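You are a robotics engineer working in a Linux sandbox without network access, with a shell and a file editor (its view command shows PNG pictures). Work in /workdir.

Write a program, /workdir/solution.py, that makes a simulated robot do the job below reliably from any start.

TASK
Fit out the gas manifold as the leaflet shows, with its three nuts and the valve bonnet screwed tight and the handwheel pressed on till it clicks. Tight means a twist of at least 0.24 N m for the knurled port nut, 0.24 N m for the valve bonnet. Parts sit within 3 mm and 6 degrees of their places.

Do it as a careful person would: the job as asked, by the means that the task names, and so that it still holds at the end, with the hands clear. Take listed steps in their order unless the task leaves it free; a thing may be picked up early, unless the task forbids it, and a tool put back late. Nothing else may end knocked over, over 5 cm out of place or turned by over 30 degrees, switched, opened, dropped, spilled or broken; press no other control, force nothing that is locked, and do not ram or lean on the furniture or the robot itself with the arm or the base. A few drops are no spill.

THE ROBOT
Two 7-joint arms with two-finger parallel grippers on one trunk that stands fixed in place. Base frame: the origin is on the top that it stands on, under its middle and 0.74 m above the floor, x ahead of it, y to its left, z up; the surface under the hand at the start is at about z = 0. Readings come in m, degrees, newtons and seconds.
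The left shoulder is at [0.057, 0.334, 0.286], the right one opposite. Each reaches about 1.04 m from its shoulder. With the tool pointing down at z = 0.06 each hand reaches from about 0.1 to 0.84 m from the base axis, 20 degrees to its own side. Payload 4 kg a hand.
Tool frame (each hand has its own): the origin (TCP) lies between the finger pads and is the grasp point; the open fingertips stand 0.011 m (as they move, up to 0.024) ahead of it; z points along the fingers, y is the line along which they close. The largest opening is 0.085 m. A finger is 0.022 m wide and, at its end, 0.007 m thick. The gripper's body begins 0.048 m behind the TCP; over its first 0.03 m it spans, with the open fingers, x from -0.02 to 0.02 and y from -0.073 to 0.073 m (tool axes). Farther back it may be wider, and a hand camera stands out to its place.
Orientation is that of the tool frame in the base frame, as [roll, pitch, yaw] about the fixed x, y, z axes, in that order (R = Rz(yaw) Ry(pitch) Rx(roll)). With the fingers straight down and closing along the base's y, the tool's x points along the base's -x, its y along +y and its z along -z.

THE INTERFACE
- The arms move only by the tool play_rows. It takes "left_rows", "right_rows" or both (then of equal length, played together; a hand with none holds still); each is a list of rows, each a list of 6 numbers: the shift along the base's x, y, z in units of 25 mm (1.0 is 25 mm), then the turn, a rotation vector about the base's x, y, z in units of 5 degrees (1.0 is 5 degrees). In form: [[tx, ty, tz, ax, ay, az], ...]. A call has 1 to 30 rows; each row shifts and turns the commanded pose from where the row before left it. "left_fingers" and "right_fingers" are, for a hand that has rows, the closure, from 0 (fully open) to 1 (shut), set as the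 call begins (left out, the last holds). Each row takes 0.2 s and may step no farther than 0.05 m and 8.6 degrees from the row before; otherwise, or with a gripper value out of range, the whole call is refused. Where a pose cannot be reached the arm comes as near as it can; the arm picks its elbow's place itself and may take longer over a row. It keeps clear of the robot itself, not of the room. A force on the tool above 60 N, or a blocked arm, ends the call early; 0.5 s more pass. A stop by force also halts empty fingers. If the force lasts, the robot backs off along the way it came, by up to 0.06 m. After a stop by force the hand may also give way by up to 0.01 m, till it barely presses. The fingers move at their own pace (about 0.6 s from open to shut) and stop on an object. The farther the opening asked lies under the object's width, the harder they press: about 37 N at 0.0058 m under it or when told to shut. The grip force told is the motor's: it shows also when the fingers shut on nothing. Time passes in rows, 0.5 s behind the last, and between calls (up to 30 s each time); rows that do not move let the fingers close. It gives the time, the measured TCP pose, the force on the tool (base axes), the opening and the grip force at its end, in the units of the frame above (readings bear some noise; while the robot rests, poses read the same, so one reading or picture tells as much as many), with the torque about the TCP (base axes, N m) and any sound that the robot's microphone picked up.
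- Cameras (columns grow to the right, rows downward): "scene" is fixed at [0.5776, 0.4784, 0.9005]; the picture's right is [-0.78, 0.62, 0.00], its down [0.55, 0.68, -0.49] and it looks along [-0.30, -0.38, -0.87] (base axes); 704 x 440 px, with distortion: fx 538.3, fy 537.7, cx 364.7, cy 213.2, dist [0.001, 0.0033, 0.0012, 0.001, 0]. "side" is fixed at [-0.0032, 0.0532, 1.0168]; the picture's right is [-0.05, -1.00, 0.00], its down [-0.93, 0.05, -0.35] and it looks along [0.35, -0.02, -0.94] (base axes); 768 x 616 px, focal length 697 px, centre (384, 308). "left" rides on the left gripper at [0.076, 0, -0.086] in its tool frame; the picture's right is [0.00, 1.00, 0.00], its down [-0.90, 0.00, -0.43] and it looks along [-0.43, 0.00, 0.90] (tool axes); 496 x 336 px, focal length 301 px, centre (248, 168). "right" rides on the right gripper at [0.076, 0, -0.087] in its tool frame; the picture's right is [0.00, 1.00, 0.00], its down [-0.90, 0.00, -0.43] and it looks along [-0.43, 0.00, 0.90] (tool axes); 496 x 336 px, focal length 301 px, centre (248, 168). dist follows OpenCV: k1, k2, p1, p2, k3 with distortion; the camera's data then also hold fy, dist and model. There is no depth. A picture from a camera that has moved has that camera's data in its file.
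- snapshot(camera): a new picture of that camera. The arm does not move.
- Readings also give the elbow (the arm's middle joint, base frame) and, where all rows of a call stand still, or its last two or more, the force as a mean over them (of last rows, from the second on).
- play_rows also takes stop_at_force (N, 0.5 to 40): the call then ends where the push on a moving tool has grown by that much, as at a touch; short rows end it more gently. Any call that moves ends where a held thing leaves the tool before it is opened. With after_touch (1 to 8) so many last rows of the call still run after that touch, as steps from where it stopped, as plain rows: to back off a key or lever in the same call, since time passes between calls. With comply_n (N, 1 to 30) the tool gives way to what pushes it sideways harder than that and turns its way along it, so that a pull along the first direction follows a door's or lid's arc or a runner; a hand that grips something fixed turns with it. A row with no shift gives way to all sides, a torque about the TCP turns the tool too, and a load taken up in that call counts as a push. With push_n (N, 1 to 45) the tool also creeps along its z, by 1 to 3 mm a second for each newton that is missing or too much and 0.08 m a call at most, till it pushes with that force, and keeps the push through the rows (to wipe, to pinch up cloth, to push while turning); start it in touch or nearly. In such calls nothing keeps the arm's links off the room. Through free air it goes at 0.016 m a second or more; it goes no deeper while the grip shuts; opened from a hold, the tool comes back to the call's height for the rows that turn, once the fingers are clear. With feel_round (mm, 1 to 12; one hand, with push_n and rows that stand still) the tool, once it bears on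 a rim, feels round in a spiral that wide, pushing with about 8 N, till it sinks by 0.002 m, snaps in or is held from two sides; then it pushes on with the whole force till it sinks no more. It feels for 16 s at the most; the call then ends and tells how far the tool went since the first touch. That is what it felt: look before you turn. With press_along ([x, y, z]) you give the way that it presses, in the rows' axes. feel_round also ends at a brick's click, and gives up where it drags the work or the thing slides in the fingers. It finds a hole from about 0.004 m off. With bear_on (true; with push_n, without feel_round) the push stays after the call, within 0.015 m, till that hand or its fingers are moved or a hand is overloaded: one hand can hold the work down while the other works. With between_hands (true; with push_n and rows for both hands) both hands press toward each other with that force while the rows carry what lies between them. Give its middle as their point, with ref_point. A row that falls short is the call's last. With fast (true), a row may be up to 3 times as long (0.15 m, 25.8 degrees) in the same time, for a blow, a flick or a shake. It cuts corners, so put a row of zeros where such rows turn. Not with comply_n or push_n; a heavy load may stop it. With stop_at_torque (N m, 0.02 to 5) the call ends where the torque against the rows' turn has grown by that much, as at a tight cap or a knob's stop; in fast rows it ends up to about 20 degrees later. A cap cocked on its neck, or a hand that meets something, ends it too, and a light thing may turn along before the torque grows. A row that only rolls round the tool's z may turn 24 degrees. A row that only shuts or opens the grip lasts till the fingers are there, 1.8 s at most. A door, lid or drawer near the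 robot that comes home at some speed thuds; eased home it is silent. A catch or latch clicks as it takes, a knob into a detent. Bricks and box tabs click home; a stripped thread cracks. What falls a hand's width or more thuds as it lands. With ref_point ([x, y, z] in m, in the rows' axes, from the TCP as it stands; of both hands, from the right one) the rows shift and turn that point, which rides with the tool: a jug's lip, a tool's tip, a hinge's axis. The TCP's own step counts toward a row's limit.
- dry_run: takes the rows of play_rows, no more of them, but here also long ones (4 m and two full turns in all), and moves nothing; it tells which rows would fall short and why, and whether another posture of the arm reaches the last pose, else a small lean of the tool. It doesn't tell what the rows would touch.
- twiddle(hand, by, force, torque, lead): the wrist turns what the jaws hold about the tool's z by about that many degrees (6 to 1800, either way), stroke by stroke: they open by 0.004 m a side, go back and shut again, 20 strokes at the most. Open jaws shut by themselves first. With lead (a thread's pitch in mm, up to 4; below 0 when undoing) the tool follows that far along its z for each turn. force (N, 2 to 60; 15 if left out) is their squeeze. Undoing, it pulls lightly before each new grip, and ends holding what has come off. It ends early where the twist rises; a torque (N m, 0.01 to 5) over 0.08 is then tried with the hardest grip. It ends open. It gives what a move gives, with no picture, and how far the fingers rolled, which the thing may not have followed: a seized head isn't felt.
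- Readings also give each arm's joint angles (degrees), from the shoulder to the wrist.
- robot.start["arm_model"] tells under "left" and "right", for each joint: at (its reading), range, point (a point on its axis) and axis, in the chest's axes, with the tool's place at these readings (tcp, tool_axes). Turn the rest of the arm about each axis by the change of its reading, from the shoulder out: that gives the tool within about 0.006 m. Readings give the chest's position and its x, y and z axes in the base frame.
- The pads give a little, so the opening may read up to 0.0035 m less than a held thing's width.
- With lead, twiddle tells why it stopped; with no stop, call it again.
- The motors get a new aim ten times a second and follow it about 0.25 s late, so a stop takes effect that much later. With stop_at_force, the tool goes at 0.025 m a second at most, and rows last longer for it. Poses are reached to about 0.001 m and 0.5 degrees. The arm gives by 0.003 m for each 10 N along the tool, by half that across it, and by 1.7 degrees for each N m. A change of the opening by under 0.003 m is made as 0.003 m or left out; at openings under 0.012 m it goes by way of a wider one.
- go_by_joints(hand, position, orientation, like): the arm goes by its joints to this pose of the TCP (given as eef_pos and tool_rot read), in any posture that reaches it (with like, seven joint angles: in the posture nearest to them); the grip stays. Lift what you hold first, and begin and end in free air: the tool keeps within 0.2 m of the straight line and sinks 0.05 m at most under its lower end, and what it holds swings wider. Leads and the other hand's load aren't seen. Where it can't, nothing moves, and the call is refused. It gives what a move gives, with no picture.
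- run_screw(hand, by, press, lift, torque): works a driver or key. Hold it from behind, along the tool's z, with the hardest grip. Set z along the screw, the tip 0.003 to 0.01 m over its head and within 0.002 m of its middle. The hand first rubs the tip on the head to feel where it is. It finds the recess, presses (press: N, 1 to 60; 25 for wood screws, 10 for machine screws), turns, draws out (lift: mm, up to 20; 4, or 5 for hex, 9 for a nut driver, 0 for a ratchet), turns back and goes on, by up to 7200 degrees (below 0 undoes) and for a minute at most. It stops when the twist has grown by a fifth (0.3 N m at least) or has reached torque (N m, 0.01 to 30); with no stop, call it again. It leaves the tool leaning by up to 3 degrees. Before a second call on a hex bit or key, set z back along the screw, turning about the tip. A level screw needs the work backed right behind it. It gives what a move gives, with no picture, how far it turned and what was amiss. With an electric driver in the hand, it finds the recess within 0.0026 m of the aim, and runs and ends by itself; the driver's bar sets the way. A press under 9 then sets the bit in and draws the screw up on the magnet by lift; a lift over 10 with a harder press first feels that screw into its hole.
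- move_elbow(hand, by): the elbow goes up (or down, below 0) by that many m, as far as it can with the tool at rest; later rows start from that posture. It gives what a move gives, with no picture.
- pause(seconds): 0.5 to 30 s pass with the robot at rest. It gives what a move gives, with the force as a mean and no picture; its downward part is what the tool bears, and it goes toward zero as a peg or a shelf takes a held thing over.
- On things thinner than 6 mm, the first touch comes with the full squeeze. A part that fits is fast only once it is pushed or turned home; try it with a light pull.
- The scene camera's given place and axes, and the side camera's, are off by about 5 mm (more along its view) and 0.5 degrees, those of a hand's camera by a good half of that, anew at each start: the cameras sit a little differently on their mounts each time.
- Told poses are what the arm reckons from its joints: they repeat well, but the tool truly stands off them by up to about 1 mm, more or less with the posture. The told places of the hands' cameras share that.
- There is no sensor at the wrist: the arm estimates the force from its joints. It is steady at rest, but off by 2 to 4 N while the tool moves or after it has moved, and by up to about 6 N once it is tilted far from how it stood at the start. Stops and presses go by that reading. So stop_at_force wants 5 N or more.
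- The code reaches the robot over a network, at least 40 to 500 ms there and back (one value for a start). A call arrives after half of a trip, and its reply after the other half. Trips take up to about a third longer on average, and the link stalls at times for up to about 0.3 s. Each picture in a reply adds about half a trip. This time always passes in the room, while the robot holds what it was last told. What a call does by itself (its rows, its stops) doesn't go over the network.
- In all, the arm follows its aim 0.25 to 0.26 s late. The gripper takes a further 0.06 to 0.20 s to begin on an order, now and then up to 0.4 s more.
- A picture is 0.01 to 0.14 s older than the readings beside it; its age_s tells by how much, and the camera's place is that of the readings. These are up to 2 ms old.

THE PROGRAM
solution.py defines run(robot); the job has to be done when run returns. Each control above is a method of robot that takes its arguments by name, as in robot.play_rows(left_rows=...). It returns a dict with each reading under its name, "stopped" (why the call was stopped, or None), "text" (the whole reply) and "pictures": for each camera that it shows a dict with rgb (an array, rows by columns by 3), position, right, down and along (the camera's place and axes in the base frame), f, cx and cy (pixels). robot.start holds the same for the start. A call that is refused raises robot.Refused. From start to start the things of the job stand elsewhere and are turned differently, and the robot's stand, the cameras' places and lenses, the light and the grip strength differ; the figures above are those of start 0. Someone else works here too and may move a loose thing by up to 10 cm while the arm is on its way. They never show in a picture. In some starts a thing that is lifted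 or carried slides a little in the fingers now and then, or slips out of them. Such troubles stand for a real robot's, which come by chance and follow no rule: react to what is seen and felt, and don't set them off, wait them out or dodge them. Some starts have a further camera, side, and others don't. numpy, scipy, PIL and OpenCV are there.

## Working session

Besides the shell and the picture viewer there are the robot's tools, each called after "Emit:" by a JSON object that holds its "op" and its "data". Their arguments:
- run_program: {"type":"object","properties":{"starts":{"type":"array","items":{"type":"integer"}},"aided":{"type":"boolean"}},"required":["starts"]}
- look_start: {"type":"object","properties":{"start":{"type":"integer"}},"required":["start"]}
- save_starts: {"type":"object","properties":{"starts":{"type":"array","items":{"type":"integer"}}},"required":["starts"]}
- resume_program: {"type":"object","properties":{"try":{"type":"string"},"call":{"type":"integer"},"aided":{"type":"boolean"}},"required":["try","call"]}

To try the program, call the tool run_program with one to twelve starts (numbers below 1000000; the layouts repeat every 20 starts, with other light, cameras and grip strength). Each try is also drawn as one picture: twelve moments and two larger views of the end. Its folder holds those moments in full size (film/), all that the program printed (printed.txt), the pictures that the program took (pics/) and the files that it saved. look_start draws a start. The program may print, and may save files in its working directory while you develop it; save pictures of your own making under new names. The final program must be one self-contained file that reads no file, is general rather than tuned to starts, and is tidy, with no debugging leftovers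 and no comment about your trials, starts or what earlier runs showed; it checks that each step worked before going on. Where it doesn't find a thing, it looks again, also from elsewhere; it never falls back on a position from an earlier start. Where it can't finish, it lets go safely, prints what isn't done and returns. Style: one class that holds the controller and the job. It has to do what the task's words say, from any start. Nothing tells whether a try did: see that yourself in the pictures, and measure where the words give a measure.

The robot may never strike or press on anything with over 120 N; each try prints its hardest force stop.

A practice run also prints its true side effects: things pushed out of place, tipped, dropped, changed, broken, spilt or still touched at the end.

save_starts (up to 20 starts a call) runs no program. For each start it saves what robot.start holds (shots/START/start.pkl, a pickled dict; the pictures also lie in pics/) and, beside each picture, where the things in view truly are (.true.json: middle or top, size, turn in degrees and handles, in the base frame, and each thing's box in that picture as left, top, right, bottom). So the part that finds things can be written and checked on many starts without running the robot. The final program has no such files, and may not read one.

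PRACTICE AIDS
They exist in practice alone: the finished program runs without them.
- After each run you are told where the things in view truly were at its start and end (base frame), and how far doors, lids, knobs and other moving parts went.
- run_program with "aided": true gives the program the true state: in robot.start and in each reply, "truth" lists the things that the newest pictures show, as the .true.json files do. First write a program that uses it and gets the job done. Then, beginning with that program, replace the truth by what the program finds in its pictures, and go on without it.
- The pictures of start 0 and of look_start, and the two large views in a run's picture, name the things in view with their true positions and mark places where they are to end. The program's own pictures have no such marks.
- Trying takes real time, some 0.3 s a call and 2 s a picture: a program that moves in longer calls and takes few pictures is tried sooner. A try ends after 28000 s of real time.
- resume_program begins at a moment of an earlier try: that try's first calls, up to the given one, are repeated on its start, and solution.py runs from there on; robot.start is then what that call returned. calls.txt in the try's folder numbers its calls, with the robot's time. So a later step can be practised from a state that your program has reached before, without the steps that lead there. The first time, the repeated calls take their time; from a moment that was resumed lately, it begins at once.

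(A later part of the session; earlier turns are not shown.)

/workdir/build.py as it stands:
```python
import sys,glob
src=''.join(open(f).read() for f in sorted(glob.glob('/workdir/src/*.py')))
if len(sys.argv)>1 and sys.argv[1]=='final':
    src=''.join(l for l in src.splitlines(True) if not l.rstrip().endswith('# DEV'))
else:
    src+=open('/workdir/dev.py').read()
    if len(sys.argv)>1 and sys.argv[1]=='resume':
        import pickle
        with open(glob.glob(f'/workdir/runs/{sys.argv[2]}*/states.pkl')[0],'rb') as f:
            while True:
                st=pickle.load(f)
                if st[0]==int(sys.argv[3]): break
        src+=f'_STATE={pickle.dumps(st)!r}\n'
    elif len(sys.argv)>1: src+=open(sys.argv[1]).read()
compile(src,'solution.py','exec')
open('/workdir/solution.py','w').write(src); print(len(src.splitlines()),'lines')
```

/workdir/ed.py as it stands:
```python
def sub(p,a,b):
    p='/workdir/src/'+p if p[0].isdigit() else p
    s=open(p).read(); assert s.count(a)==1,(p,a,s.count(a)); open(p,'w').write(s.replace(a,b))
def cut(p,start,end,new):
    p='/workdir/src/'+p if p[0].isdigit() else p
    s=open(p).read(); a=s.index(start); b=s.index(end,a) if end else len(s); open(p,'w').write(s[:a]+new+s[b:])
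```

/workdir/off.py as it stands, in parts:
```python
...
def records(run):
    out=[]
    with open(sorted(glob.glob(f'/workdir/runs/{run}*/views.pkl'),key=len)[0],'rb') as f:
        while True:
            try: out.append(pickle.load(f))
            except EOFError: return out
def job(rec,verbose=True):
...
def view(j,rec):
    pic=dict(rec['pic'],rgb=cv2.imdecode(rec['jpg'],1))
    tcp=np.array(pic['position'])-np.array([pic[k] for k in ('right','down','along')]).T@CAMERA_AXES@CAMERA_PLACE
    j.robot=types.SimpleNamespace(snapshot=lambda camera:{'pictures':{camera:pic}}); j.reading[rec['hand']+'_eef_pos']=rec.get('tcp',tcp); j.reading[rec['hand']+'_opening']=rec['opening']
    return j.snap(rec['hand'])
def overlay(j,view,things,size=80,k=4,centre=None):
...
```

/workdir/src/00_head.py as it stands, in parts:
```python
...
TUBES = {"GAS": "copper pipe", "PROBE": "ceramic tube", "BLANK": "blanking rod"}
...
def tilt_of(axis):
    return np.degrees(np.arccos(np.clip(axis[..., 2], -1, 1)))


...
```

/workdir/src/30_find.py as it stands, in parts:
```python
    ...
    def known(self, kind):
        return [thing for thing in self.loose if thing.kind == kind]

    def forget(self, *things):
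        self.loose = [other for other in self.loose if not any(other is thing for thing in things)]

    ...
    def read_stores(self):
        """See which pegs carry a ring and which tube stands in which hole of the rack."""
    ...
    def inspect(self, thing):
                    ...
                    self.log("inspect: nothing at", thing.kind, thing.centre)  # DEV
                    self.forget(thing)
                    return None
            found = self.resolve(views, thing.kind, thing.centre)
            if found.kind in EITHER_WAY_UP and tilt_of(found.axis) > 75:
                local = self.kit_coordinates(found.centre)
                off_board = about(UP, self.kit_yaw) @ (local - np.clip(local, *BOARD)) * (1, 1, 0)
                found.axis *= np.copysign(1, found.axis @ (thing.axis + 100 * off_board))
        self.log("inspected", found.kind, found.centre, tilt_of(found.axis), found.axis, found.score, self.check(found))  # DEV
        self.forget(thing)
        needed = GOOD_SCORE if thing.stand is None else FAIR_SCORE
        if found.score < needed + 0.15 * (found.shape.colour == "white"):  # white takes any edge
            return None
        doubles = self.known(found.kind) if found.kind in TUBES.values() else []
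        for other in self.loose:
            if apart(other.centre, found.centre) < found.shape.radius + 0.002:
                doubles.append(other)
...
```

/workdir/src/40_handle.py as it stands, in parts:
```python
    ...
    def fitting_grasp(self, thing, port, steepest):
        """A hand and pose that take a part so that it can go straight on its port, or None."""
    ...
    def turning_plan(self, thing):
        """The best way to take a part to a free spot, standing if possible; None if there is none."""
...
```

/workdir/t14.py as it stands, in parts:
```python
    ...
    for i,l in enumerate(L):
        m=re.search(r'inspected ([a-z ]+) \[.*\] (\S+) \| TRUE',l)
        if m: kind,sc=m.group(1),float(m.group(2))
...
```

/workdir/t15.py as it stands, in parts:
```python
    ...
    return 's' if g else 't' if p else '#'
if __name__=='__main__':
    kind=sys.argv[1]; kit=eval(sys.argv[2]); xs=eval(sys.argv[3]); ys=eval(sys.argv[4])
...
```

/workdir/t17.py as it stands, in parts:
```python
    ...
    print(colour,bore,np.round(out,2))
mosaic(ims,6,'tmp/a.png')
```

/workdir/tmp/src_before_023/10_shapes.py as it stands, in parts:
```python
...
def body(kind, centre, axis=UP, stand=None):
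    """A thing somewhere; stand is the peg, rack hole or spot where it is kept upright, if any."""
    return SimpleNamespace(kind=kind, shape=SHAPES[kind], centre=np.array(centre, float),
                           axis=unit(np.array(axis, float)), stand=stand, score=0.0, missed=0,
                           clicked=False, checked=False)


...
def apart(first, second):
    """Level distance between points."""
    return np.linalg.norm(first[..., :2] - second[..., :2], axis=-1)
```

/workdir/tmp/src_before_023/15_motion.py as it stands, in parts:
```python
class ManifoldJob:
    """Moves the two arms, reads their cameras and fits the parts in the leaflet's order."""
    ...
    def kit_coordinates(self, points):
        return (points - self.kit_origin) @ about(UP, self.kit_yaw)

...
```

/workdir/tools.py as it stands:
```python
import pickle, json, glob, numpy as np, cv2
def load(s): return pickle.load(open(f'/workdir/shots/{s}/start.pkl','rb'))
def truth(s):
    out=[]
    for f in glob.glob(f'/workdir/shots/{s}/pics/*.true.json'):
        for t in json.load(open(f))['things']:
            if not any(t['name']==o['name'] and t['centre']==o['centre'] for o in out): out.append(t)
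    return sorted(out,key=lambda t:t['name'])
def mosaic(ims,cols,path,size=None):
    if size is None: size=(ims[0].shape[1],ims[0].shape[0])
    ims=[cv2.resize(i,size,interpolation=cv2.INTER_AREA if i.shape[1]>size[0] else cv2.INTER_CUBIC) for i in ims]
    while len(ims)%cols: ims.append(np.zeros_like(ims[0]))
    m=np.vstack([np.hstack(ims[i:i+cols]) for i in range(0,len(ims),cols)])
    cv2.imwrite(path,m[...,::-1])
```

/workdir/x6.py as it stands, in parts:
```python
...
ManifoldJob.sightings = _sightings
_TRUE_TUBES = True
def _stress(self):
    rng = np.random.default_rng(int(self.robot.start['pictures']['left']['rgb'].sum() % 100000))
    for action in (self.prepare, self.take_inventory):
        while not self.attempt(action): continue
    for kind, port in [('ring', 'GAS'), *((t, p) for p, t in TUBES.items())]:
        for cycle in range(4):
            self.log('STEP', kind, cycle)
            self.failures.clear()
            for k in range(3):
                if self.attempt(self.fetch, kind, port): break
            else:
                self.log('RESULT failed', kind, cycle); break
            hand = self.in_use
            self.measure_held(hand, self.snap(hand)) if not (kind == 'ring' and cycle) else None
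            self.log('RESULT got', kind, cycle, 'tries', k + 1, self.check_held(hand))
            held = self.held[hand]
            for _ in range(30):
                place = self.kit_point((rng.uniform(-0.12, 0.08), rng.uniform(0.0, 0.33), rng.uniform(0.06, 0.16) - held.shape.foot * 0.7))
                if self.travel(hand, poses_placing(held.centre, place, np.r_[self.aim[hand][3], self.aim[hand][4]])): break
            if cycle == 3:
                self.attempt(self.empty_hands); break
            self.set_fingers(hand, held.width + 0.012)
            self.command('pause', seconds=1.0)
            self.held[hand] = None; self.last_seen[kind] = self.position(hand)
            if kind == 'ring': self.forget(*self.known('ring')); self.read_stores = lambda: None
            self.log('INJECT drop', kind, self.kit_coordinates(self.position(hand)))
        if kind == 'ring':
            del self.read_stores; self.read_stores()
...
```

Emit:
{"op": "run_program", "data": {"starts": [22,29,32,34], "aided": true}}

```text
start 22: the program crashed; ended at 169 s after 90 calls; force stops 0; side effects: none; picture: runs/024_start22/film.png
truly, at the start (base frame, m): seal ring middle [0.36, 0.27, 0.021], turned -90.0 degrees; brass ferrule middle [0.194, 0.056, 0.011], turned 82.0 degrees; copper inlet pipe middle [0.46, 0.168, 0.049], turned -90.0 degrees; seal ring middle [0.36, 0.215, 0.021], turned -90.0 degrees; brass ferrule middle [0.287, 0.05, 0.017], turned 120.0 degrees; ceramic probe tube middle [0.46, 0.272, 0.049], turned -90.0 degrees; seal ring middle [0.36, 0.16, 0.021], turned -90.0 degrees; brass ferrule middle [0.283, -0.018, 0.017], turned 65.0 degrees; blanking rod middle [0.46, 0.22, 0.049], turned -90.0 degrees; valve poppet middle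 [0.446, -0.357, 0.024], turned -135.0 degrees; knurled port nut middle [0.318, -0.297, 0.022], turned 83.0 degrees; knurled port nut middle [0.191, -0.058, 0.018], turned 32.0 degrees; knurled port nut middle [0.218, -0.226, 0.022], turned -104.0 degrees; valve bonnet middle [0.443, -0.476, 0.026], turned -172.0 degrees; valve handwheel middle [0.526, -0.403, 0.019], turned -40.0 degrees; wool carton middle [0.684, -0.17, 0.495], turned -93.0 degrees
truly, at the end (base frame, m): seal ring middle [0.36, 0.27, 0.021], turned -90.0 degrees; brass ferrule middle [0.194, 0.056, 0.011], turned 82.0 degrees; copper inlet pipe middle [0.46, 0.168, 0.049], turned -90.0 degrees; seal ring middle [0.36, 0.215, 0.021], turned -90.0 degrees; brass ferrule middle [0.287, 0.05, 0.017], turned 120.0 degrees; ceramic probe tube middle [0.46, 0.272, 0.049], turned -90.0 degrees; seal ring middle [0.411, 0.121, 0.012], turned 97.0 degrees; brass ferrule middle [0.283, -0.018, 0.017], turned 65.0 degrees; blanking rod middle [0.46, 0.22, 0.049], turned -90.0 degrees; valve poppet middle [0.446, -0.357, 0.024], turned -135.0 degrees; knurled port nut middle [0.318, -0.297, 0.022], turned 83.0 degrees; knurled port nut middle [0.191, -0.058, 0.018], turned 32.0 degrees; knurled port nut middle [0.218, -0.226, 0.022], turned -104.0 degrees; valve bonnet middle [0.443, -0.476, 0.026], turned -172.0 degrees; valve handwheel middle [0.526, -0.403, 0.019], turned -40.0 degrees; gas manifold middle [0.415, -0.07, 0.054], turned -90.0 degrees
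Traceback (most recent call last):
  File "solution.py", line 1841, in run
    try: job.run()
         ~~~~~~~^^
  File "solution.py", line 1864, in _stress
    self.log('STEP', kind, cycle)
    ~~~~~~~~^^^^^^^^^^^^^^^^^^^^^
  File "solution.py", line 1806, in _log
    with open('states.pkl', 'ab') as f: pickle.dump((self.robot.n, {k: v for k, v in self.__dict__.items() if k not in ('robot', 'reading', 'prepare', 'take_inventory')}), f)
                                        ~~~~~~~~~~~^^^^^^^^^^^^^^^^^^^^^^^^^^^^^^^^^^^^^^^^^^^^^^^^^^^^^^^^^^^^^^^^^^^^^^^^^^^^^^^^^^^^^^^^^^^^^^^^^^^^^^^^^^^^^^^^^^^^^^^^^^^
AttributeError: Can't get local object '_stress.<locals>.<lambda>'

start 29: the program crashed; ended at 171 s after 84 calls; force stops 0; side effects: none; picture: runs/024_start29/film.png
truly, at the start (base frame, m): seal ring middle [0.36, 0.32, 0.021], turned -90.0 degrees; brass ferrule middle [0.292, 0.348, 0.017], turned -56.0 degrees; copper inlet pipe middle [0.46, 0.218, 0.049], turned -90.0 degrees; seal ring middle [0.36, 0.265, 0.021], turned -90.0 degrees; brass ferrule middle [0.186, 0.065, 0.007], turned 73.0 degrees; ceramic probe tube middle [0.46, 0.322, 0.049], turned -90.0 degrees; seal ring middle [0.36, 0.21, 0.021], turned -90.0 degrees; brass ferrule middle [0.194, 0.123, 0.007], turned 48.0 degrees; blanking rod middle [0.46, 0.27, 0.049], turned -90.0 degrees; valve poppet middle [0.526, -0.27, 0.024], turned 104.0 degrees; knurled port nut middle [0.255, 0.034, 0.022], turned 62.0 degrees; knurled port nut middle [0.218, -0.283, 0.022], turned 111.0 degrees; knurled port nut middle [0.249, -0.101, 0.022], turned -118.0 degrees; valve bonnet middle [0.368, -0.277, 0.031], turned 49.0 degrees; valve handwheel middle [0.339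, -0.385, 0.019], turned -138.0 degrees; fuse carton middle [0.695, -0.24, 0.483], turned -86.0 degrees
truly, at the end (base frame, m): seal ring middle [0.36, 0.32, 0.021], turned -90.0 degrees; brass ferrule middle [0.292, 0.348, 0.017], turned -56.0 degrees; copper inlet pipe middle [0.46, 0.218, 0.049], turned -90.0 degrees; seal ring middle [0.36, 0.265, 0.021], turned -90.0 degrees; brass ferrule middle [0.186, 0.065, 0.007], turned 73.0 degrees; ceramic probe tube middle [0.46, 0.322, 0.049], turned -90.0 degrees; seal ring middle [0.332, 0.294, 0.012], turned -79.0 degrees; brass ferrule middle [0.194, 0.123, 0.007], turned 48.0 degrees; blanking rod middle [0.46, 0.27, 0.049], turned -90.0 degrees; valve poppet middle [0.526, -0.27, 0.024], turned 104.0 degrees; knurled port nut middle [0.255, 0.034, 0.022], turned 62.0 degrees; knurled port nut middle [0.218, -0.283, 0.022], turned 111.0 degrees; knurled port nut middle [0.249, -0.101, 0.022], turned -118.0 degrees; valve bonnet middle [0.368, -0.277, 0.031], turned 49.0 degrees; valve handwheel middle [0.339, -0.385, 0.019], turned -138.0 degrees; manifold kit board middle [0.37, -0.02, 0.015], turned -90.0 degrees
Traceback (most recent call last):
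  File "solution.py", line 1841, in run
    try: job.run()
         ~~~~~~~^^
  File "solution.py", line 1864, in _stress
    self.log('STEP', kind, cycle)
    ~~~~~~~~^^^^^^^^^^^^^^^^^^^^^
  File "solution.py", line 1806, in _log
    with open('states.pkl', 'ab') as f: pickle.dump((self.robot.n, {k: v for k, v in self.__dict__.items() if k not in ('robot', 'reading', 'prepare', 'take_inventory')}), f)
                                        ~~~~~~~~~~~^^^^^^^^^^^^^^^^^^^^^^^^^^^^^^^^^^^^^^^^^^^^^^^^^^^^^^^^^^^^^^^^^^^^^^^^^^^^^^^^^^^^^^^^^^^^^^^^^^^^^^^^^^^^^^^^^^^^^^^^^^^
AttributeError: Can't get local object '_stress.<locals>.<lambda>'

start 32: the program crashed; ended at 151 s after 84 calls; force stops 0; side effects: none; picture: runs/024_start32/film.png
truly, at the start (base frame, m): seal ring middle [0.36, 0.37, 0.021], turned -90.0 degrees; brass ferrule middle [0.176, 0.167, 0.007], turned 160.0 degrees; copper inlet pipe middle [0.46, 0.268, 0.049], turned -90.0 degrees; seal ring middle [0.36, 0.315, 0.021], turned -90.0 degrees; brass ferrule middle [0.266, 0.249, 0.017], turned -168.0 degrees; ceramic probe tube middle [0.46, 0.372, 0.049], turned -90.0 degrees; seal ring middle [0.36, 0.26, 0.021], turned -90.0 degrees; brass ferrule middle [0.305, 0.255, 0.017], turned -105.0 degrees; blanking rod middle [0.46, 0.32, 0.049], turned -90.0 degrees; valve poppet middle [0.467, -0.347, 0.024], turned 158.0 degrees; knurled port nut middle [0.184, -0.102, 0.012], turned 31.0 degrees; knurled port nut middle [0.177, 0.003, 0.012], turned 127.0 degrees; knurled port nut middle [0.187, -0.218, 0.017], turned 152.0 degrees; valve bonnet middle [0.408, -0.35, 0.031], turned 83.0 degrees; valve handwheel middle [0.433, -0.234, 0.019], turned 65.0 degrees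; gas manifold middle [0.415, 0.03, 0.054], turned -90.0 degrees
truly, at the end (base frame, m): seal ring middle [0.36, 0.37, 0.021], turned -90.0 degrees; brass ferrule middle [0.176, 0.167, 0.007], turned 160.0 degrees; copper inlet pipe middle [0.46, 0.268, 0.049], turned -90.0 degrees; seal ring middle [0.36, 0.315, 0.021], turned -90.0 degrees; brass ferrule middle [0.266, 0.249, 0.017], turned -168.0 degrees; ceramic probe tube middle [0.46, 0.372, 0.049], turned -90.0 degrees; seal ring middle [0.328, 0.054, 0.012], turned -90.0 degrees; brass ferrule middle [0.305, 0.255, 0.017], turned -105.0 degrees; blanking rod middle [0.46, 0.32, 0.049], turned -90.0 degrees; valve poppet middle [0.467, -0.347, 0.024], turned 158.0 degrees; knurled port nut middle [0.184, -0.102, 0.012], turned 31.0 degrees; knurled port nut middle [0.177, 0.003, 0.012], turned 127.0 degrees; knurled port nut middle [0.187, -0.218, 0.017], turned 152.0 degrees; valve bonnet middle [0.408, -0.35, 0.031], turned 83.0 degrees; valve handwheel middle [0.433, -0.234, 0.019], turned 65.0 degrees; gas manifold middle [0.415, 0.03, 0.054], turned -90.0 degrees
Traceback (most recent call last):
  File "solution.py", line 1841, in run
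    try: job.run()
         ~~~~~~~^^
  File "solution.py", line 1864, in _stress
    self.log('STEP', kind, cycle)
    ~~~~~~~~^^^^^^^^^^^^^^^^^^^^^
  File "solution.py", line 1806, in _log
    with open('states.pkl', 'ab') as f: pickle.dump((self.robot.n, {k: v for k, v in self.__dict__.items() if k not in ('robot', 'reading', 'prepare', 'take_inventory')}), f)
                                        ~~~~~~~~~~~^^^^^^^^^^^^^^^^^^^^^^^^^^^^^^^^^^^^^^^^^^^^^^^^^^^^^^^^^^^^^^^^^^^^^^^^^^^^^^^^^^^^^^^^^^^^^^^^^^^^^^^^^^^^^^^^^^^^^^^^^^^
AttributeError: Can't get local object '_stress.<locals>.<lambda>'

start 34: the program crashed; ended at 159 s after 91 calls; force stops 0; side effects: none; picture: runs/024_start34/film.png
truly, at the start (base frame, m): seal ring middle [0.31, 0.22, 0.021], turned -90.0 degrees; brass ferrule middle [0.171, 0.108, 0.017], turned -115.0 degrees; copper inlet pipe middle [0.41, 0.118, 0.049], turned -90.0 degrees; seal ring middle [0.31, 0.165, 0.021], turned -90.0 degrees; brass ferrule middle [0.228, -0.02, 0.017], turned -119.0 degrees; ceramic probe tube middle [0.41, 0.222, 0.049], turned -90.0 degrees; seal ring middle [0.31, 0.11, 0.021], turned -90.0 degrees; brass ferrule middle [0.179, -0.046, 0.017], turned 24.0 degrees; blanking rod middle [0.41, 0.17, 0.049], turned -90.0 degrees; valve poppet middle [0.276, -0.451, 0.024], turned 152.0 degrees; knurled port nut middle [0.246, -0.146, 0.022], turned -124.0 degrees; knurled port nut middle [0.168, 0.017, 0.022], turned -143.0 degrees; knurled port nut middle [0.212, -0.277, 0.022], turned -17.0 degrees; valve bonnet middle [0.389, -0.396, 0.031], turned 0.0 degrees; valve handwheel middle [0.422, -0.476, 0.019], turned 113.0 degrees; manifold leaflet middle [0.59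, -0.12, 0.133], turned -90.0 degrees
truly, at the end (base frame, m): seal ring middle [0.31, 0.22, 0.021], turned -90.0 degrees; brass ferrule middle [0.171, 0.108, 0.017], turned -115.0 degrees; copper inlet pipe middle [0.41, 0.118, 0.049], turned -90.0 degrees; seal ring middle [0.31, 0.165, 0.021], turned -90.0 degrees; brass ferrule middle [0.228, -0.02, 0.017], turned -119.0 degrees; ceramic probe tube middle [0.41, 0.222, 0.049], turned -90.0 degrees; seal ring middle [0.334, -0.115, 0.024], turned -91.0 degrees; brass ferrule middle [0.179, -0.046, 0.017], turned 24.0 degrees; blanking rod middle [0.41, 0.17, 0.049], turned -90.0 degrees; valve poppet middle [0.276, -0.451, 0.024], turned 152.0 degrees; knurled port nut middle [0.246, -0.146, 0.022], turned -124.0 degrees; knurled port nut middle [0.168, 0.017, 0.022], turned -143.0 degrees; knurled port nut middle [0.212, -0.277, 0.022], turned -17.0 degrees; valve bonnet middle [0.389, -0.396, 0.031], turned 0.0 degrees; valve handwheel middle [0.422, -0.476, 0.019], turned 113.0 degrees; gas manifold middle [0.365, -0.12, 0.054], turned -90.0 degrees
Traceback (most recent call last):
  File "solution.py", line 1841, in run
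    try: job.run()
         ~~~~~~~^^
  File "solution.py", line 1864, in _stress
    self.log('STEP', kind, cycle)
    ~~~~~~~~^^^^^^^^^^^^^^^^^^^^^
  File "solution.py", line 1806, in _log
    with open('states.pkl', 'ab') as f: pickle.dump((self.robot.n, {k: v for k, v in self.__dict__.items() if k not in ('robot', 'reading', 'prepare', 'take_inventory')}), f)
                                        ~~~~~~~~~~~^^^^^^^^^^^^^^^^^^^^^^^^^^^^^^^^^^^^^^^^^^^^^^^^^^^^^^^^^^^^^^^^^^^^^^^^^^^^^^^^^^^^^^^^^^^^^^^^^^^^^^^^^^^^^^^^^^^^^^^^^^^
AttributeError: Can't get local object '_stress.<locals>.<lambda>'
```

```bash
cd /workdir; python - <<'E'
from ed import *
sub('x6.py',"""            if kind == 'ring': self.forget(*self.known('ring')); self.read_stores = lambda: None
""","""            if kind == 'ring': _HIDE.append(1)
""")
sub('x6.py',"""        if kind == 'ring':
            del self.read_stores; self.read_stores()
""","""        _HIDE.clear()
""")
sub('x6.py',"_TRUE_TUBES = True\n","""_TRUE_TUBES = True
_HIDE = []
_plain_known, _plain_stores = ManifoldJob.known, ManifoldJob.read_stores
ManifoldJob.known = lambda self, kind: [t for t in _plain_known(self, kind) if not (_HIDE and t.stand)]
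ManifoldJob.read_stores = lambda self: None if _HIDE else _plain_stores(self)
""")
E
python build.py x6.py
```

```text
1889 lines
```

Emit:
{"op": "run_program", "data": {"starts": [22,29,32,34], "aided": true}}

```text
start 22: the program ran to its end; ended at 1200 s after 581 calls; force stops 0; side effects: none; picture: runs/025_start22/film.png
truly, at the start (base frame, m): seal ring middle [0.36, 0.27, 0.021], turned -90.0 degrees; brass ferrule middle [0.194, 0.056, 0.011], turned 82.0 degrees; copper inlet pipe middle [0.46, 0.168, 0.049], turned -90.0 degrees; seal ring middle [0.36, 0.215, 0.021], turned -90.0 degrees; brass ferrule middle [0.287, 0.05, 0.017], turned 120.0 degrees; ceramic probe tube middle [0.46, 0.272, 0.049], turned -90.0 degrees; seal ring middle [0.36, 0.16, 0.021], turned -90.0 degrees; brass ferrule middle [0.283, -0.018, 0.017], turned 65.0 degrees; blanking rod middle [0.46, 0.22, 0.049], turned -90.0 degrees; valve poppet middle [0.446, -0.357, 0.024], turned -135.0 degrees; knurled port nut middle [0.318, -0.297, 0.022], turned 83.0 degrees; knurled port nut middle [0.191, -0.058, 0.018], turned 32.0 degrees; knurled port nut middle [0.218, -0.226, 0.022], turned -104.0 degrees; valve bonnet middle [0.443, -0.476, 0.026], turned -172.0 degrees; valve handwheel middle [0.526, -0.403, 0.019], turned -40.0 degrees; wool carton middle [0.684, -0.17, 0.495], turned -93.0 degrees
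truly, at the end (base frame, m): seal ring middle [0.36, 0.27, 0.021], turned -91.0 degrees; brass ferrule middle [0.194, 0.056, 0.011], turned 82.0 degrees; copper inlet pipe middle [0.48, 0.082, 0.024], turned -86.0 degrees; seal ring middle [0.36, 0.215, 0.021], turned -91.0 degrees; brass ferrule middle [0.287, 0.05, 0.017], turned 120.0 degrees; ceramic probe tube middle [0.446, -0.025, 0.061], turned -84.0 degrees; brass ferrule middle [0.283, -0.018, 0.017], turned 65.0 degrees; blanking rod middle [0.54, -0.093, 0.012], turned 180.0 degrees; valve poppet middle [0.446, -0.357, 0.024], turned -136.0 degrees; knurled port nut middle [0.318, -0.297, 0.022], turned 83.0 degrees; knurled port nut middle [0.191, -0.058, 0.018], turned 32.0 degrees; knurled port nut middle [0.218, -0.226, 0.022], turned -104.0 degrees; valve bonnet middle [0.443, -0.476, 0.026], turned -172.0 degrees; valve handwheel middle [0.526, -0.403, 0.019], turned -40.0 degrees; gas manifold middle [0.415, -0.07, 0.054], turned -90.0 degrees; manifold leaflet middle [0.64, -0.07, 0.133], turned -90.0 degrees

start 29: the program ran to its end; ended at 1041 s after 529 calls; force stops 0; side effects: none; picture: runs/025_start29/film.png
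truly, at the start (base frame, m): seal ring middle [0.36, 0.32, 0.021], turned -90.0 degrees; brass ferrule middle [0.292, 0.348, 0.017], turned -56.0 degrees; copper inlet pipe middle [0.46, 0.218, 0.049], turned -90.0 degrees; seal ring middle [0.36, 0.265, 0.021], turned -90.0 degrees; brass ferrule middle [0.186, 0.065, 0.007], turned 73.0 degrees; ceramic probe tube middle [0.46, 0.322, 0.049], turned -90.0 degrees; seal ring middle [0.36, 0.21, 0.021], turned -90.0 degrees; brass ferrule middle [0.194, 0.123, 0.007], turned 48.0 degrees; blanking rod middle [0.46, 0.27, 0.049], turned -90.0 degrees; valve poppet middle [0.526, -0.27, 0.024], turned 104.0 degrees; knurled port nut middle [0.255, 0.034, 0.022], turned 62.0 degrees; knurled port nut middle [0.218, -0.283, 0.022], turned 111.0 degrees; knurled port nut middle [0.249, -0.101, 0.022], turned -118.0 degrees; valve bonnet middle [0.368, -0.277, 0.031], turned 49.0 degrees; valve handwheel middle [0.339, -0.385, 0.019], turned -138.0 degrees; fuse carton middle [0.695, -0.24, 0.483], turned -86.0 degrees
truly, at the end (base frame, m): seal ring middle [0.36, 0.32, 0.021], turned -89.0 degrees; brass ferrule middle [0.292, 0.348, 0.017], turned -56.0 degrees; copper inlet pipe middle [0.513, 0.039, 0.016], turned -56.0 degrees; seal ring middle [0.359, 0.264, 0.021], turned -91.0 degrees; brass ferrule middle [0.186, 0.065, 0.007], turned 73.0 degrees; ceramic probe tube middle [0.295, 0.22, 0.049], turned -109.0 degrees; seal ring middle [0.431, 0.207, 0.012], turned -89.0 degrees; brass ferrule middle [0.194, 0.123, 0.007], turned 48.0 degrees; blanking rod middle [0.295, 0.14, 0.049], turned -106.0 degrees; valve poppet middle [0.526, -0.27, 0.024], turned 104.0 degrees; knurled port nut middle [0.255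, 0.034, 0.022], turned 62.0 degrees; knurled port nut middle [0.218, -0.283, 0.022], turned 111.0 degrees; knurled port nut middle [0.249, -0.101, 0.022], turned -118.0 degrees; valve bonnet middle [0.368, -0.277, 0.031], turned 49.0 degrees; valve handwheel middle [0.339, -0.385, 0.019], turned -138.0 degrees; manifold kit board middle [0.37, -0.02, 0.015], turned -90.0 degrees

start 32: the program ran to its end; ended at 926 s after 371 calls; force stops 0; side effects: none; picture: runs/025_start32/film.png
truly, at the start (base frame, m): seal ring middle [0.36, 0.37, 0.021], turned -90.0 degrees; brass ferrule middle [0.176, 0.167, 0.007], turned 160.0 degrees; copper inlet pipe middle [0.46, 0.268, 0.049], turned -90.0 degrees; seal ring middle [0.36, 0.315, 0.021], turned -90.0 degrees; brass ferrule middle [0.266, 0.249, 0.017], turned -168.0 degrees; ceramic probe tube middle [0.46, 0.372, 0.049], turned -90.0 degrees; seal ring middle [0.36, 0.26, 0.021], turned -90.0 degrees; brass ferrule middle [0.305, 0.255, 0.017], turned -105.0 degrees; blanking rod middle [0.46, 0.32, 0.049], turned -90.0 degrees; valve poppet middle [0.467, -0.347, 0.024], turned 158.0 degrees; knurled port nut middle [0.184, -0.102, 0.012], turned 31.0 degrees; knurled port nut middle [0.177, 0.003, 0.012], turned 127.0 degrees; knurled port nut middle [0.187, -0.218, 0.017], turned 152.0 degrees; valve bonnet middle [0.408, -0.35, 0.031], turned 83.0 degrees; valve handwheel middle [0.433, -0.234, 0.019], turned 65.0 degrees; gas manifold middle [0.415, 0.03, 0.054], turned -90.0 degrees
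truly, at the end (base frame, m): seal ring middle [0.359, 0.371, 0.021], turned -89.0 degrees; brass ferrule middle [0.176, 0.167, 0.007], turned 160.0 degrees; copper inlet pipe middle [0.477, 0.224, 0.016], turned -113.0 degrees; seal ring middle [0.359, 0.315, 0.021], turned -90.0 degrees; brass ferrule middle [0.266, 0.249, 0.017], turned -168.0 degrees; ceramic probe tube middle [0.479, 0.15, 0.024], turned -23.0 degrees; seal ring middle [0.457, 0.119, 0.024], turned -79.0 degrees; brass ferrule middle [0.305, 0.255, 0.017], turned -105.0 degrees; blanking rod middle [0.297, 0.189, 0.049], turned -93.0 degrees; valve poppet middle [0.467, -0.347, 0.024], turned 158.0 degrees; knurled port nut middle [0.184, -0.102, 0.012], turned 31.0 degrees; knurled port nut middle [0.177, 0.003, 0.012], turned 127.0 degrees; knurled port nut middle [0.187, -0.218, 0.017], turned 152.0 degrees; valve bonnet middle [0.408, -0.35, 0.031], turned 83.0 degrees; valve handwheel middle [0.433, -0.234, 0.019], turned 65.0 degrees; manifold kit board middle [0.37, 0.03, 0.015], turned -90.0 degrees

start 34: the program ran to its end; ended at 748 s after 423 calls; force stops 0; side effects: none; picture: runs/025_start34/film.png
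truly, at the start (base frame, m): seal ring middle [0.31, 0.22, 0.021], turned -90.0 degrees; brass ferrule middle [0.171, 0.108, 0.017], turned -115.0 degrees; copper inlet pipe middle [0.41, 0.118, 0.049], turned -90.0 degrees; seal ring middle [0.31, 0.165, 0.021], turned -90.0 degrees; brass ferrule middle [0.228, -0.02, 0.017], turned -119.0 degrees; ceramic probe tube middle [0.41, 0.222, 0.049], turned -90.0 degrees; seal ring middle [0.31, 0.11, 0.021], turned -90.0 degrees; brass ferrule middle [0.179, -0.046, 0.017], turned 24.0 degrees; blanking rod middle [0.41, 0.17, 0.049], turned -90.0 degrees; valve poppet middle [0.276, -0.451, 0.024], turned 152.0 degrees; knurled port nut middle [0.246, -0.146, 0.022], turned -124.0 degrees; knurled port nut middle [0.168, 0.017, 0.022], turned -143.0 degrees; knurled port nut middle [0.212, -0.277, 0.022], turned -17.0 degrees; valve bonnet middle [0.389, -0.396, 0.031], turned 0.0 degrees; valve handwheel middle [0.422, -0.476, 0.019], turned 113.0 degrees; manifold leaflet middle [0.59, -0.12, 0.133], turned -90.0 degrees
truly, at the end (base frame, m): seal ring middle [0.31, 0.22, 0.021], turned -90.0 degrees; brass ferrule middle [0.171, 0.108, 0.017], turned -115.0 degrees; copper inlet pipe middle [0.395, 0.065, 0.024], turned 145.0 degrees; seal ring middle [0.31, 0.165, 0.021], turned -90.0 degrees; brass ferrule middle [0.228, -0.02, 0.017], turned -119.0 degrees; ceramic probe tube middle [0.252, 0.091, 0.016], turned -5.0 degrees; seal ring middle [0.334, -0.114, 0.024], turned -90.0 degrees; brass ferrule middle [0.179, -0.046, 0.017], turned 24.0 degrees; blanking rod middle [0.261, 0.028, 0.016], turned -38.0 degrees; valve poppet middle [0.276, -0.451, 0.024], turned 152.0 degrees; knurled port nut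 middle [0.246, -0.146, 0.022], turned -124.0 degrees; knurled port nut middle [0.168, 0.017, 0.022], turned -143.0 degrees; knurled port nut middle [0.212, -0.277, 0.022], turned -17.0 degrees; valve bonnet middle [0.389, -0.396, 0.031], turned 0.0 degrees; valve handwheel middle [0.422, -0.476, 0.019], turned 113.0 degrees; manifold kit board middle [0.32, -0.12, 0.015], turned -90.0 degrees
```

```bash
cd /workdir; for s in 22 29 32 34; do echo == $s; grep "RESULT\|TROUBLE\|INJECT" runs/025_start$s/log.txt | sed 's/| TRUE held.*tilt/tilt/; s/ age.*//; s/\([ [(-]\)0\./\1./g' | cut -c1-110 | awk '{k=$4" "$5" "$6" "$7" "$8; if (k==p && $4=="TROUBLE") printf "+"; else printf "\n%s",$0; p=k}'; echo; done
```

```text
== 22

89 p34 166s RESULT got ring 0 tries 1 tilt 0
92 p34 172s INJECT drop ring [-.0039 .172 .1797]
140 p54 261s TROUBLE no loose ring was found++
257 p101 486s RESULT failed ring 1
269 p104 507s RESULT got copper pipe 0 tries 1 tilt 0
272 p104 513s INJECT drop copper pipe [.017 .1638 .1702]
287 p111 533s TROUBLE no grasp was found for the copper pipe++
302 p117 618s RESULT failed copper pipe 1
313 p120 655s RESULT got ceramic tube 0 tries 1 tilt 0
316 p120 662s INJECT drop ceramic tube [.031 .0461 .1526]
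404 p158 820s TROUBLE no loose ceramic tube was found
428 p167 857s TROUBLE no grasp was found for the ceramic tube+
467 p183 955s RESULT failed ceramic tube 1
479 p186 1004s RESULT got blanking rod 0 tries 1 tilt 0
482 p186 1010s INJECT drop blanking rod [.0481 .0377 .1936]
545 p207 1119s RESULT got blanking rod 1 tries 1 tilt 91
548 p207 1127s INJECT drop blanking rod [.0344 .0523 .1511]
564 p213 1159s TROUBLE no grasp was found for the blanking rod++
581 p219 1200s RESULT failed blanking rod 2
== 29

85 p33 172s RESULT got ring 0 tries 1 tilt 9
88 p33 178s INJECT drop ring [-.0823 .3134 .1675]
107 p39 207s RESULT got ring 1 tries 1 tilt 8
110 p39 213s INJECT drop ring [.0307 .2266 .128 ]
119 p43 230s TROUBLE no grasp was found for the ring++
134 p49 269s RESULT failed ring 2
145 p52 292s RESULT got copper pipe 0 tries 1 tilt 0
148 p52 298s INJECT drop copper pipe [-.0489 .1746 .1755]
193 p65 387s RESULT got copper pipe 1 tries 1 tilt 90
196 p65 394s INJECT drop copper pipe [.0323 .1139 .1963]
215 p73 430s TROUBLE no grasp was found for the copper pipe++
229 p79 463s RESULT failed copper pipe 2
243 p83 487s RESULT got ceramic tube 0 tries 1 tilt 0
246 p83 496s INJECT drop ceramic tube [-.09 .0169 .1301]
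294 p103 584s RESULT got ceramic tube 1 tries 1 tilt 0
297 p103 592s INJECT drop ceramic tube [.0587 .2084 .1369]
322 p112 635s RESULT got ceramic tube 2 tries 1 tilt 0
325 p112 641s INJECT drop ceramic tube [-.0569 .0564 .2152]
362 p127 705s RESULT got ceramic tube 3 tries 1 tilt 0
388 p133 754s RESULT got blanking rod 0 tries 1 tilt 0
391 p133 761s INJECT drop blanking rod [-.0597 .0477 .2052]
446 p148 877s RESULT got blanking rod 1 tries 1 tilt 90
449 p148 884s INJECT drop blanking rod [-.0838 .0436 .1649]
472 p156 927s RESULT got blanking rod 2 tries 1 tilt 90
475 p156 933s INJECT drop blanking rod [-.0072 .0392 .145 ]
522 p169 1025s RESULT got blanking rod 3 tries 1 tilt 90
== 32

82 p32 146s RESULT got ring 0 tries 1 tilt 0
85 p32 152s INJECT drop ring [-.0873 .0344 .1561]
103 p38 179s RESULT got ring 1 tries 1 tilt 0
106 p38 184s INJECT drop ring [.0283 .0874 .1405]
116 p42 200s TROUBLE no grasp was found for the ring++
130 p48 280s RESULT failed ring 2
142 p51 326s RESULT got copper pipe 0 tries 1 tilt 1
145 p51 332s INJECT drop copper pipe [-.0385 .0777 .1813]
158 p57 349s TROUBLE no grasp was found for the copper pipe
197 p67 481s RESULT got copper pipe 1 tries 2 tilt 90
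200 p67 488s INJECT drop copper pipe [.014 .1521 .1159]
216 p73 510s TROUBLE no grasp was found for the copper pipe++
232 p79 596s RESULT failed copper pipe 2
246 p83 642s RESULT got ceramic tube 0 tries 1 tilt 0
249 p83 650s INJECT drop ceramic tube [.0231 .0893 .183 ]
267 p91 673s TROUBLE no grasp was found for the ceramic tube++
281 p97 755s RESULT failed ceramic tube 1
292 p100 801s RESULT got blanking rod 0 tries 1 tilt 0
295 p100 806s INJECT drop blanking rod [-.0236 .2524 .1915]
316 p108 835s RESULT got blanking rod 1 tries 1 tilt 0
319 p108 841s INJECT drop blanking rod [.0689 .1589 .1601]
341 p116 874s RESULT got blanking rod 2 tries 1 tilt 0
344 p116 883s INJECT drop blanking rod [.0666 .0724 .1928]
365 p124 913s RESULT got blanking rod 3 tries 1 tilt 1
== 34

92 p34 164s RESULT got ring 0 tries 1 tilt 1
95 p34 171s INJECT drop ring [-.0295 .0051 .1782]
109 p38 199s TROUBLE no grasp was found for the ring++
124 p44 232s RESULT failed ring 1
137 p47 258s RESULT got copper pipe 0 tries 1 tilt 0
140 p47 264s INJECT drop copper pipe [.0105 .1302 .2168]
154 p53 284s TROUBLE no grasp was found for the copper pipe++
168 p59 312s RESULT failed copper pipe 1
179 p62 330s RESULT got ceramic tube 0 tries 1 tilt 0
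182 p62 338s INJECT drop ceramic tube [-.0862 .0651 .1588]
216 p74 390s RESULT got ceramic tube 1 tries 1 tilt 0
219 p74 396s INJECT drop ceramic tube [-.0378 .2611 .164 ]
250 p85 439s RESULT got ceramic tube 2 tries 1 tilt 0
253 p85 444s INJECT drop ceramic tube [-.0132 .33 .1264]
277 p94 475s RESULT got ceramic tube 3 tries 1 tilt 1
297 p99 504s RESULT got blanking rod 0 tries 1 tilt 0
300 p99 512s INJECT drop blanking rod [-.0239 .0415 .1938]
349 p112 604s RESULT got blanking rod 1 tries 1 tilt 90
352 p112 611s INJECT drop blanking rod [-.0223 .0922 .1378]
377 p119 665s TROUBLE the fingers met something on the way to the blanking rod++
423 p132 748s RESULT failed blanking rod 2
```

```bash
cd /workdir; cat > t22.py <<'E'
# offline: the no-grasp cases of a run
from off import *
import re
def cases(pattern):
    for f in sorted(glob.glob(f'runs/{pattern}/log.txt')):
        L=open(f).read().split('\n'); run=f.split('/')[1]; R=None; seen=[]
        for i,l in enumerate(L):
            if 'TROUBLE no grasp' in l:
                m=next(x for x in L[i::-1] if ' inspected ' in x)
                p=int(m.split()[1][1:]); kind=re.search(r'inspected ([a-z ]+) \[',m)[1]
                c,a=[np.array(x.split(),float) for x in re.findall(r'\[([^\]]*)\]',m)[:2]]
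                if any(k==kind and np.linalg.norm(c-q)<0.01 for k,q in seen): continue
                seen.append((kind,c)); R=R or records(run)
                j=job(R[p-1],False); j.loose=[t for t in j.loose if not (t.kind==kind and apart(t.centre,c)<0.03)]
                t=body(kind,c,a); j.loose.append(t)
                yield run,p,j,t,R,m
if __name__=='__main__':
    ims=[]
    for run,p,j,t,R,m in cases(sys.argv[1]):
        port={'ring':'GAS',**{v:k for k,v in TUBES.items()}}.get(t.kind,'VENT'); t0=time.time()
        g=j.fitting_grasp(t,port,20); pl=None if g else j.turning_plan(t); g2=None if g else j.fitting_grasp(t,port,55)
        print(run[-2:],p,t.kind,j.kit_coordinates(t.centre).round(3),'tilt',tilt_of(t.axis).round(1),t.axis.round(2),'|',g and g[1].round(3),pl and (pl.pose.round(3),round(pl.width,3),pl.pitch),g2 and g2[1].round(3),f'{time.time()-t0:.0f}s',m[m.index('err'):])
        v=view(j,R[p-2]); im=overlay(j,v,[t],160,2); cv2.putText(im,f'{run[-2:]} {p}',(4,16),0,0.55,(255,255,0),2); ims.append(im)
    if len(sys.argv)>2: mosaic(ims,5,'tmp/a.png',(298,298))
E
python t22.py "025*" pic
```

```text
Still running in the background as job /tmp/bash_jobs.1000/eee8d1022c37 (pid 6683).
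```

View /workdir/tmp/a.png

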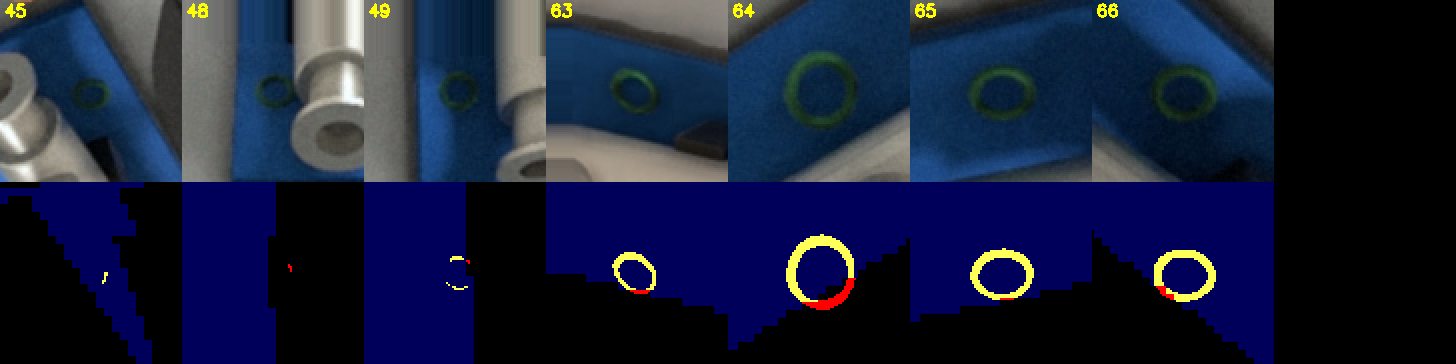

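```bash
cd /workdir; cat /tmp/bash_jobs.1000/eee8d1022c37/stdout /tmp/bash_jobs.1000/eee8d1022c37/stderr; ps aux --sort=-%cpu | head -4 | cut -c1-150
```

```text
USER       PID %CPU %MEM    VSZ   RSS TTY      STAT START   TIME COMMAND
root      3163  0.3  0.0      0     0 ?        I    Dec26   1:28 [kdamond.0]
```

```bash
cd /workdir; kill -- -$(cat /tmp/bash_jobs.1000/eee8d1022c37/pid); cat > t23.py <<'E'
from t22 import *
ims=[]; out=[]
for run,p,j,t,R,m in cases(sys.argv[1]):
    print(len(out),run[-2:],p,t.kind,j.kit_coordinates(t.centre).round(3),'tilt',tilt_of(t.axis).round(1),t.axis.round(2),m[m.index('err'):],flush=True)
    v=view(j,R[p-2]); im=overlay(j,v,[t],160,2); cv2.putText(im,f'{len(out)}',(4,16),0,0.55,(255,255,0),2); ims.append(im)
    out.append((R[p-1]['state'],R[p-1]['hand'],R[p-1]['opening'],t.kind,t.centre,t.axis))
mosaic(ims,5,'tmp/a.png',(298,298)); pickle.dump(out,open(sys.argv[2],'wb'))
E
timeout 300 python t23.py "025*" tmp/nograsp.pkl
```

```text
0 22 111 copper pipe [0.066 0.153 0.026] tilt 76.6 [-0.93  0.29  0.23] err [0.5 0.1 2.3]
1 22 167 ceramic tube [0.031 0.045 0.061] tilt 0.0 [ 0. -0.  1.] err [-1. -0.7 0.1]
2 22 213 blanking rod [ 0.126 -0.022  0.012] tilt 89.1 [0.   1.   0.02] err [0.1 0. 0.3]
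3 29 43 ring [0.016 0.227 0.012] tilt 0.0 [0. 0. 1.] err [-0.1 0.7 -0.1]
4 29 73 copper pipe [0.097 0.059 0.017] tilt 89.8 [-0.84 -0.55  0.  ] err [-1. -0.4 1.4]
5 32 42 ring [0.042 0.09  0.024] tilt 0.0 [ 0. -0.  1.] err [-0.4 0.8 -0. ]
6 32 57 copper pipe [-0.037  0.078  0.061] tilt 0.0 [0. 0. 1.] err [-0.5 -0.2 0. ]
7 32 73 copper pipe [0.061 0.194 0.017] tilt 89.8 [-0.92  0.39  0.  ] err [-0.9 0.1 1. ]
8 32 91 ceramic tube [0.063 0.12  0.026] tilt 77.2 [-0.77 -0.6   0.22] err [-0.9 -0.2 1.7]
9 34 38 ring [-0.031  0.006  0.024] tilt 0.0 [-0. -0.  1.] err [0.7 0.3 0. ]
10 34 53 copper pipe [0.031 0.186 0.023] tilt 78.0 [-0.72 -0.66  0.21] err [ 1.3 1.1 -0.6]
```

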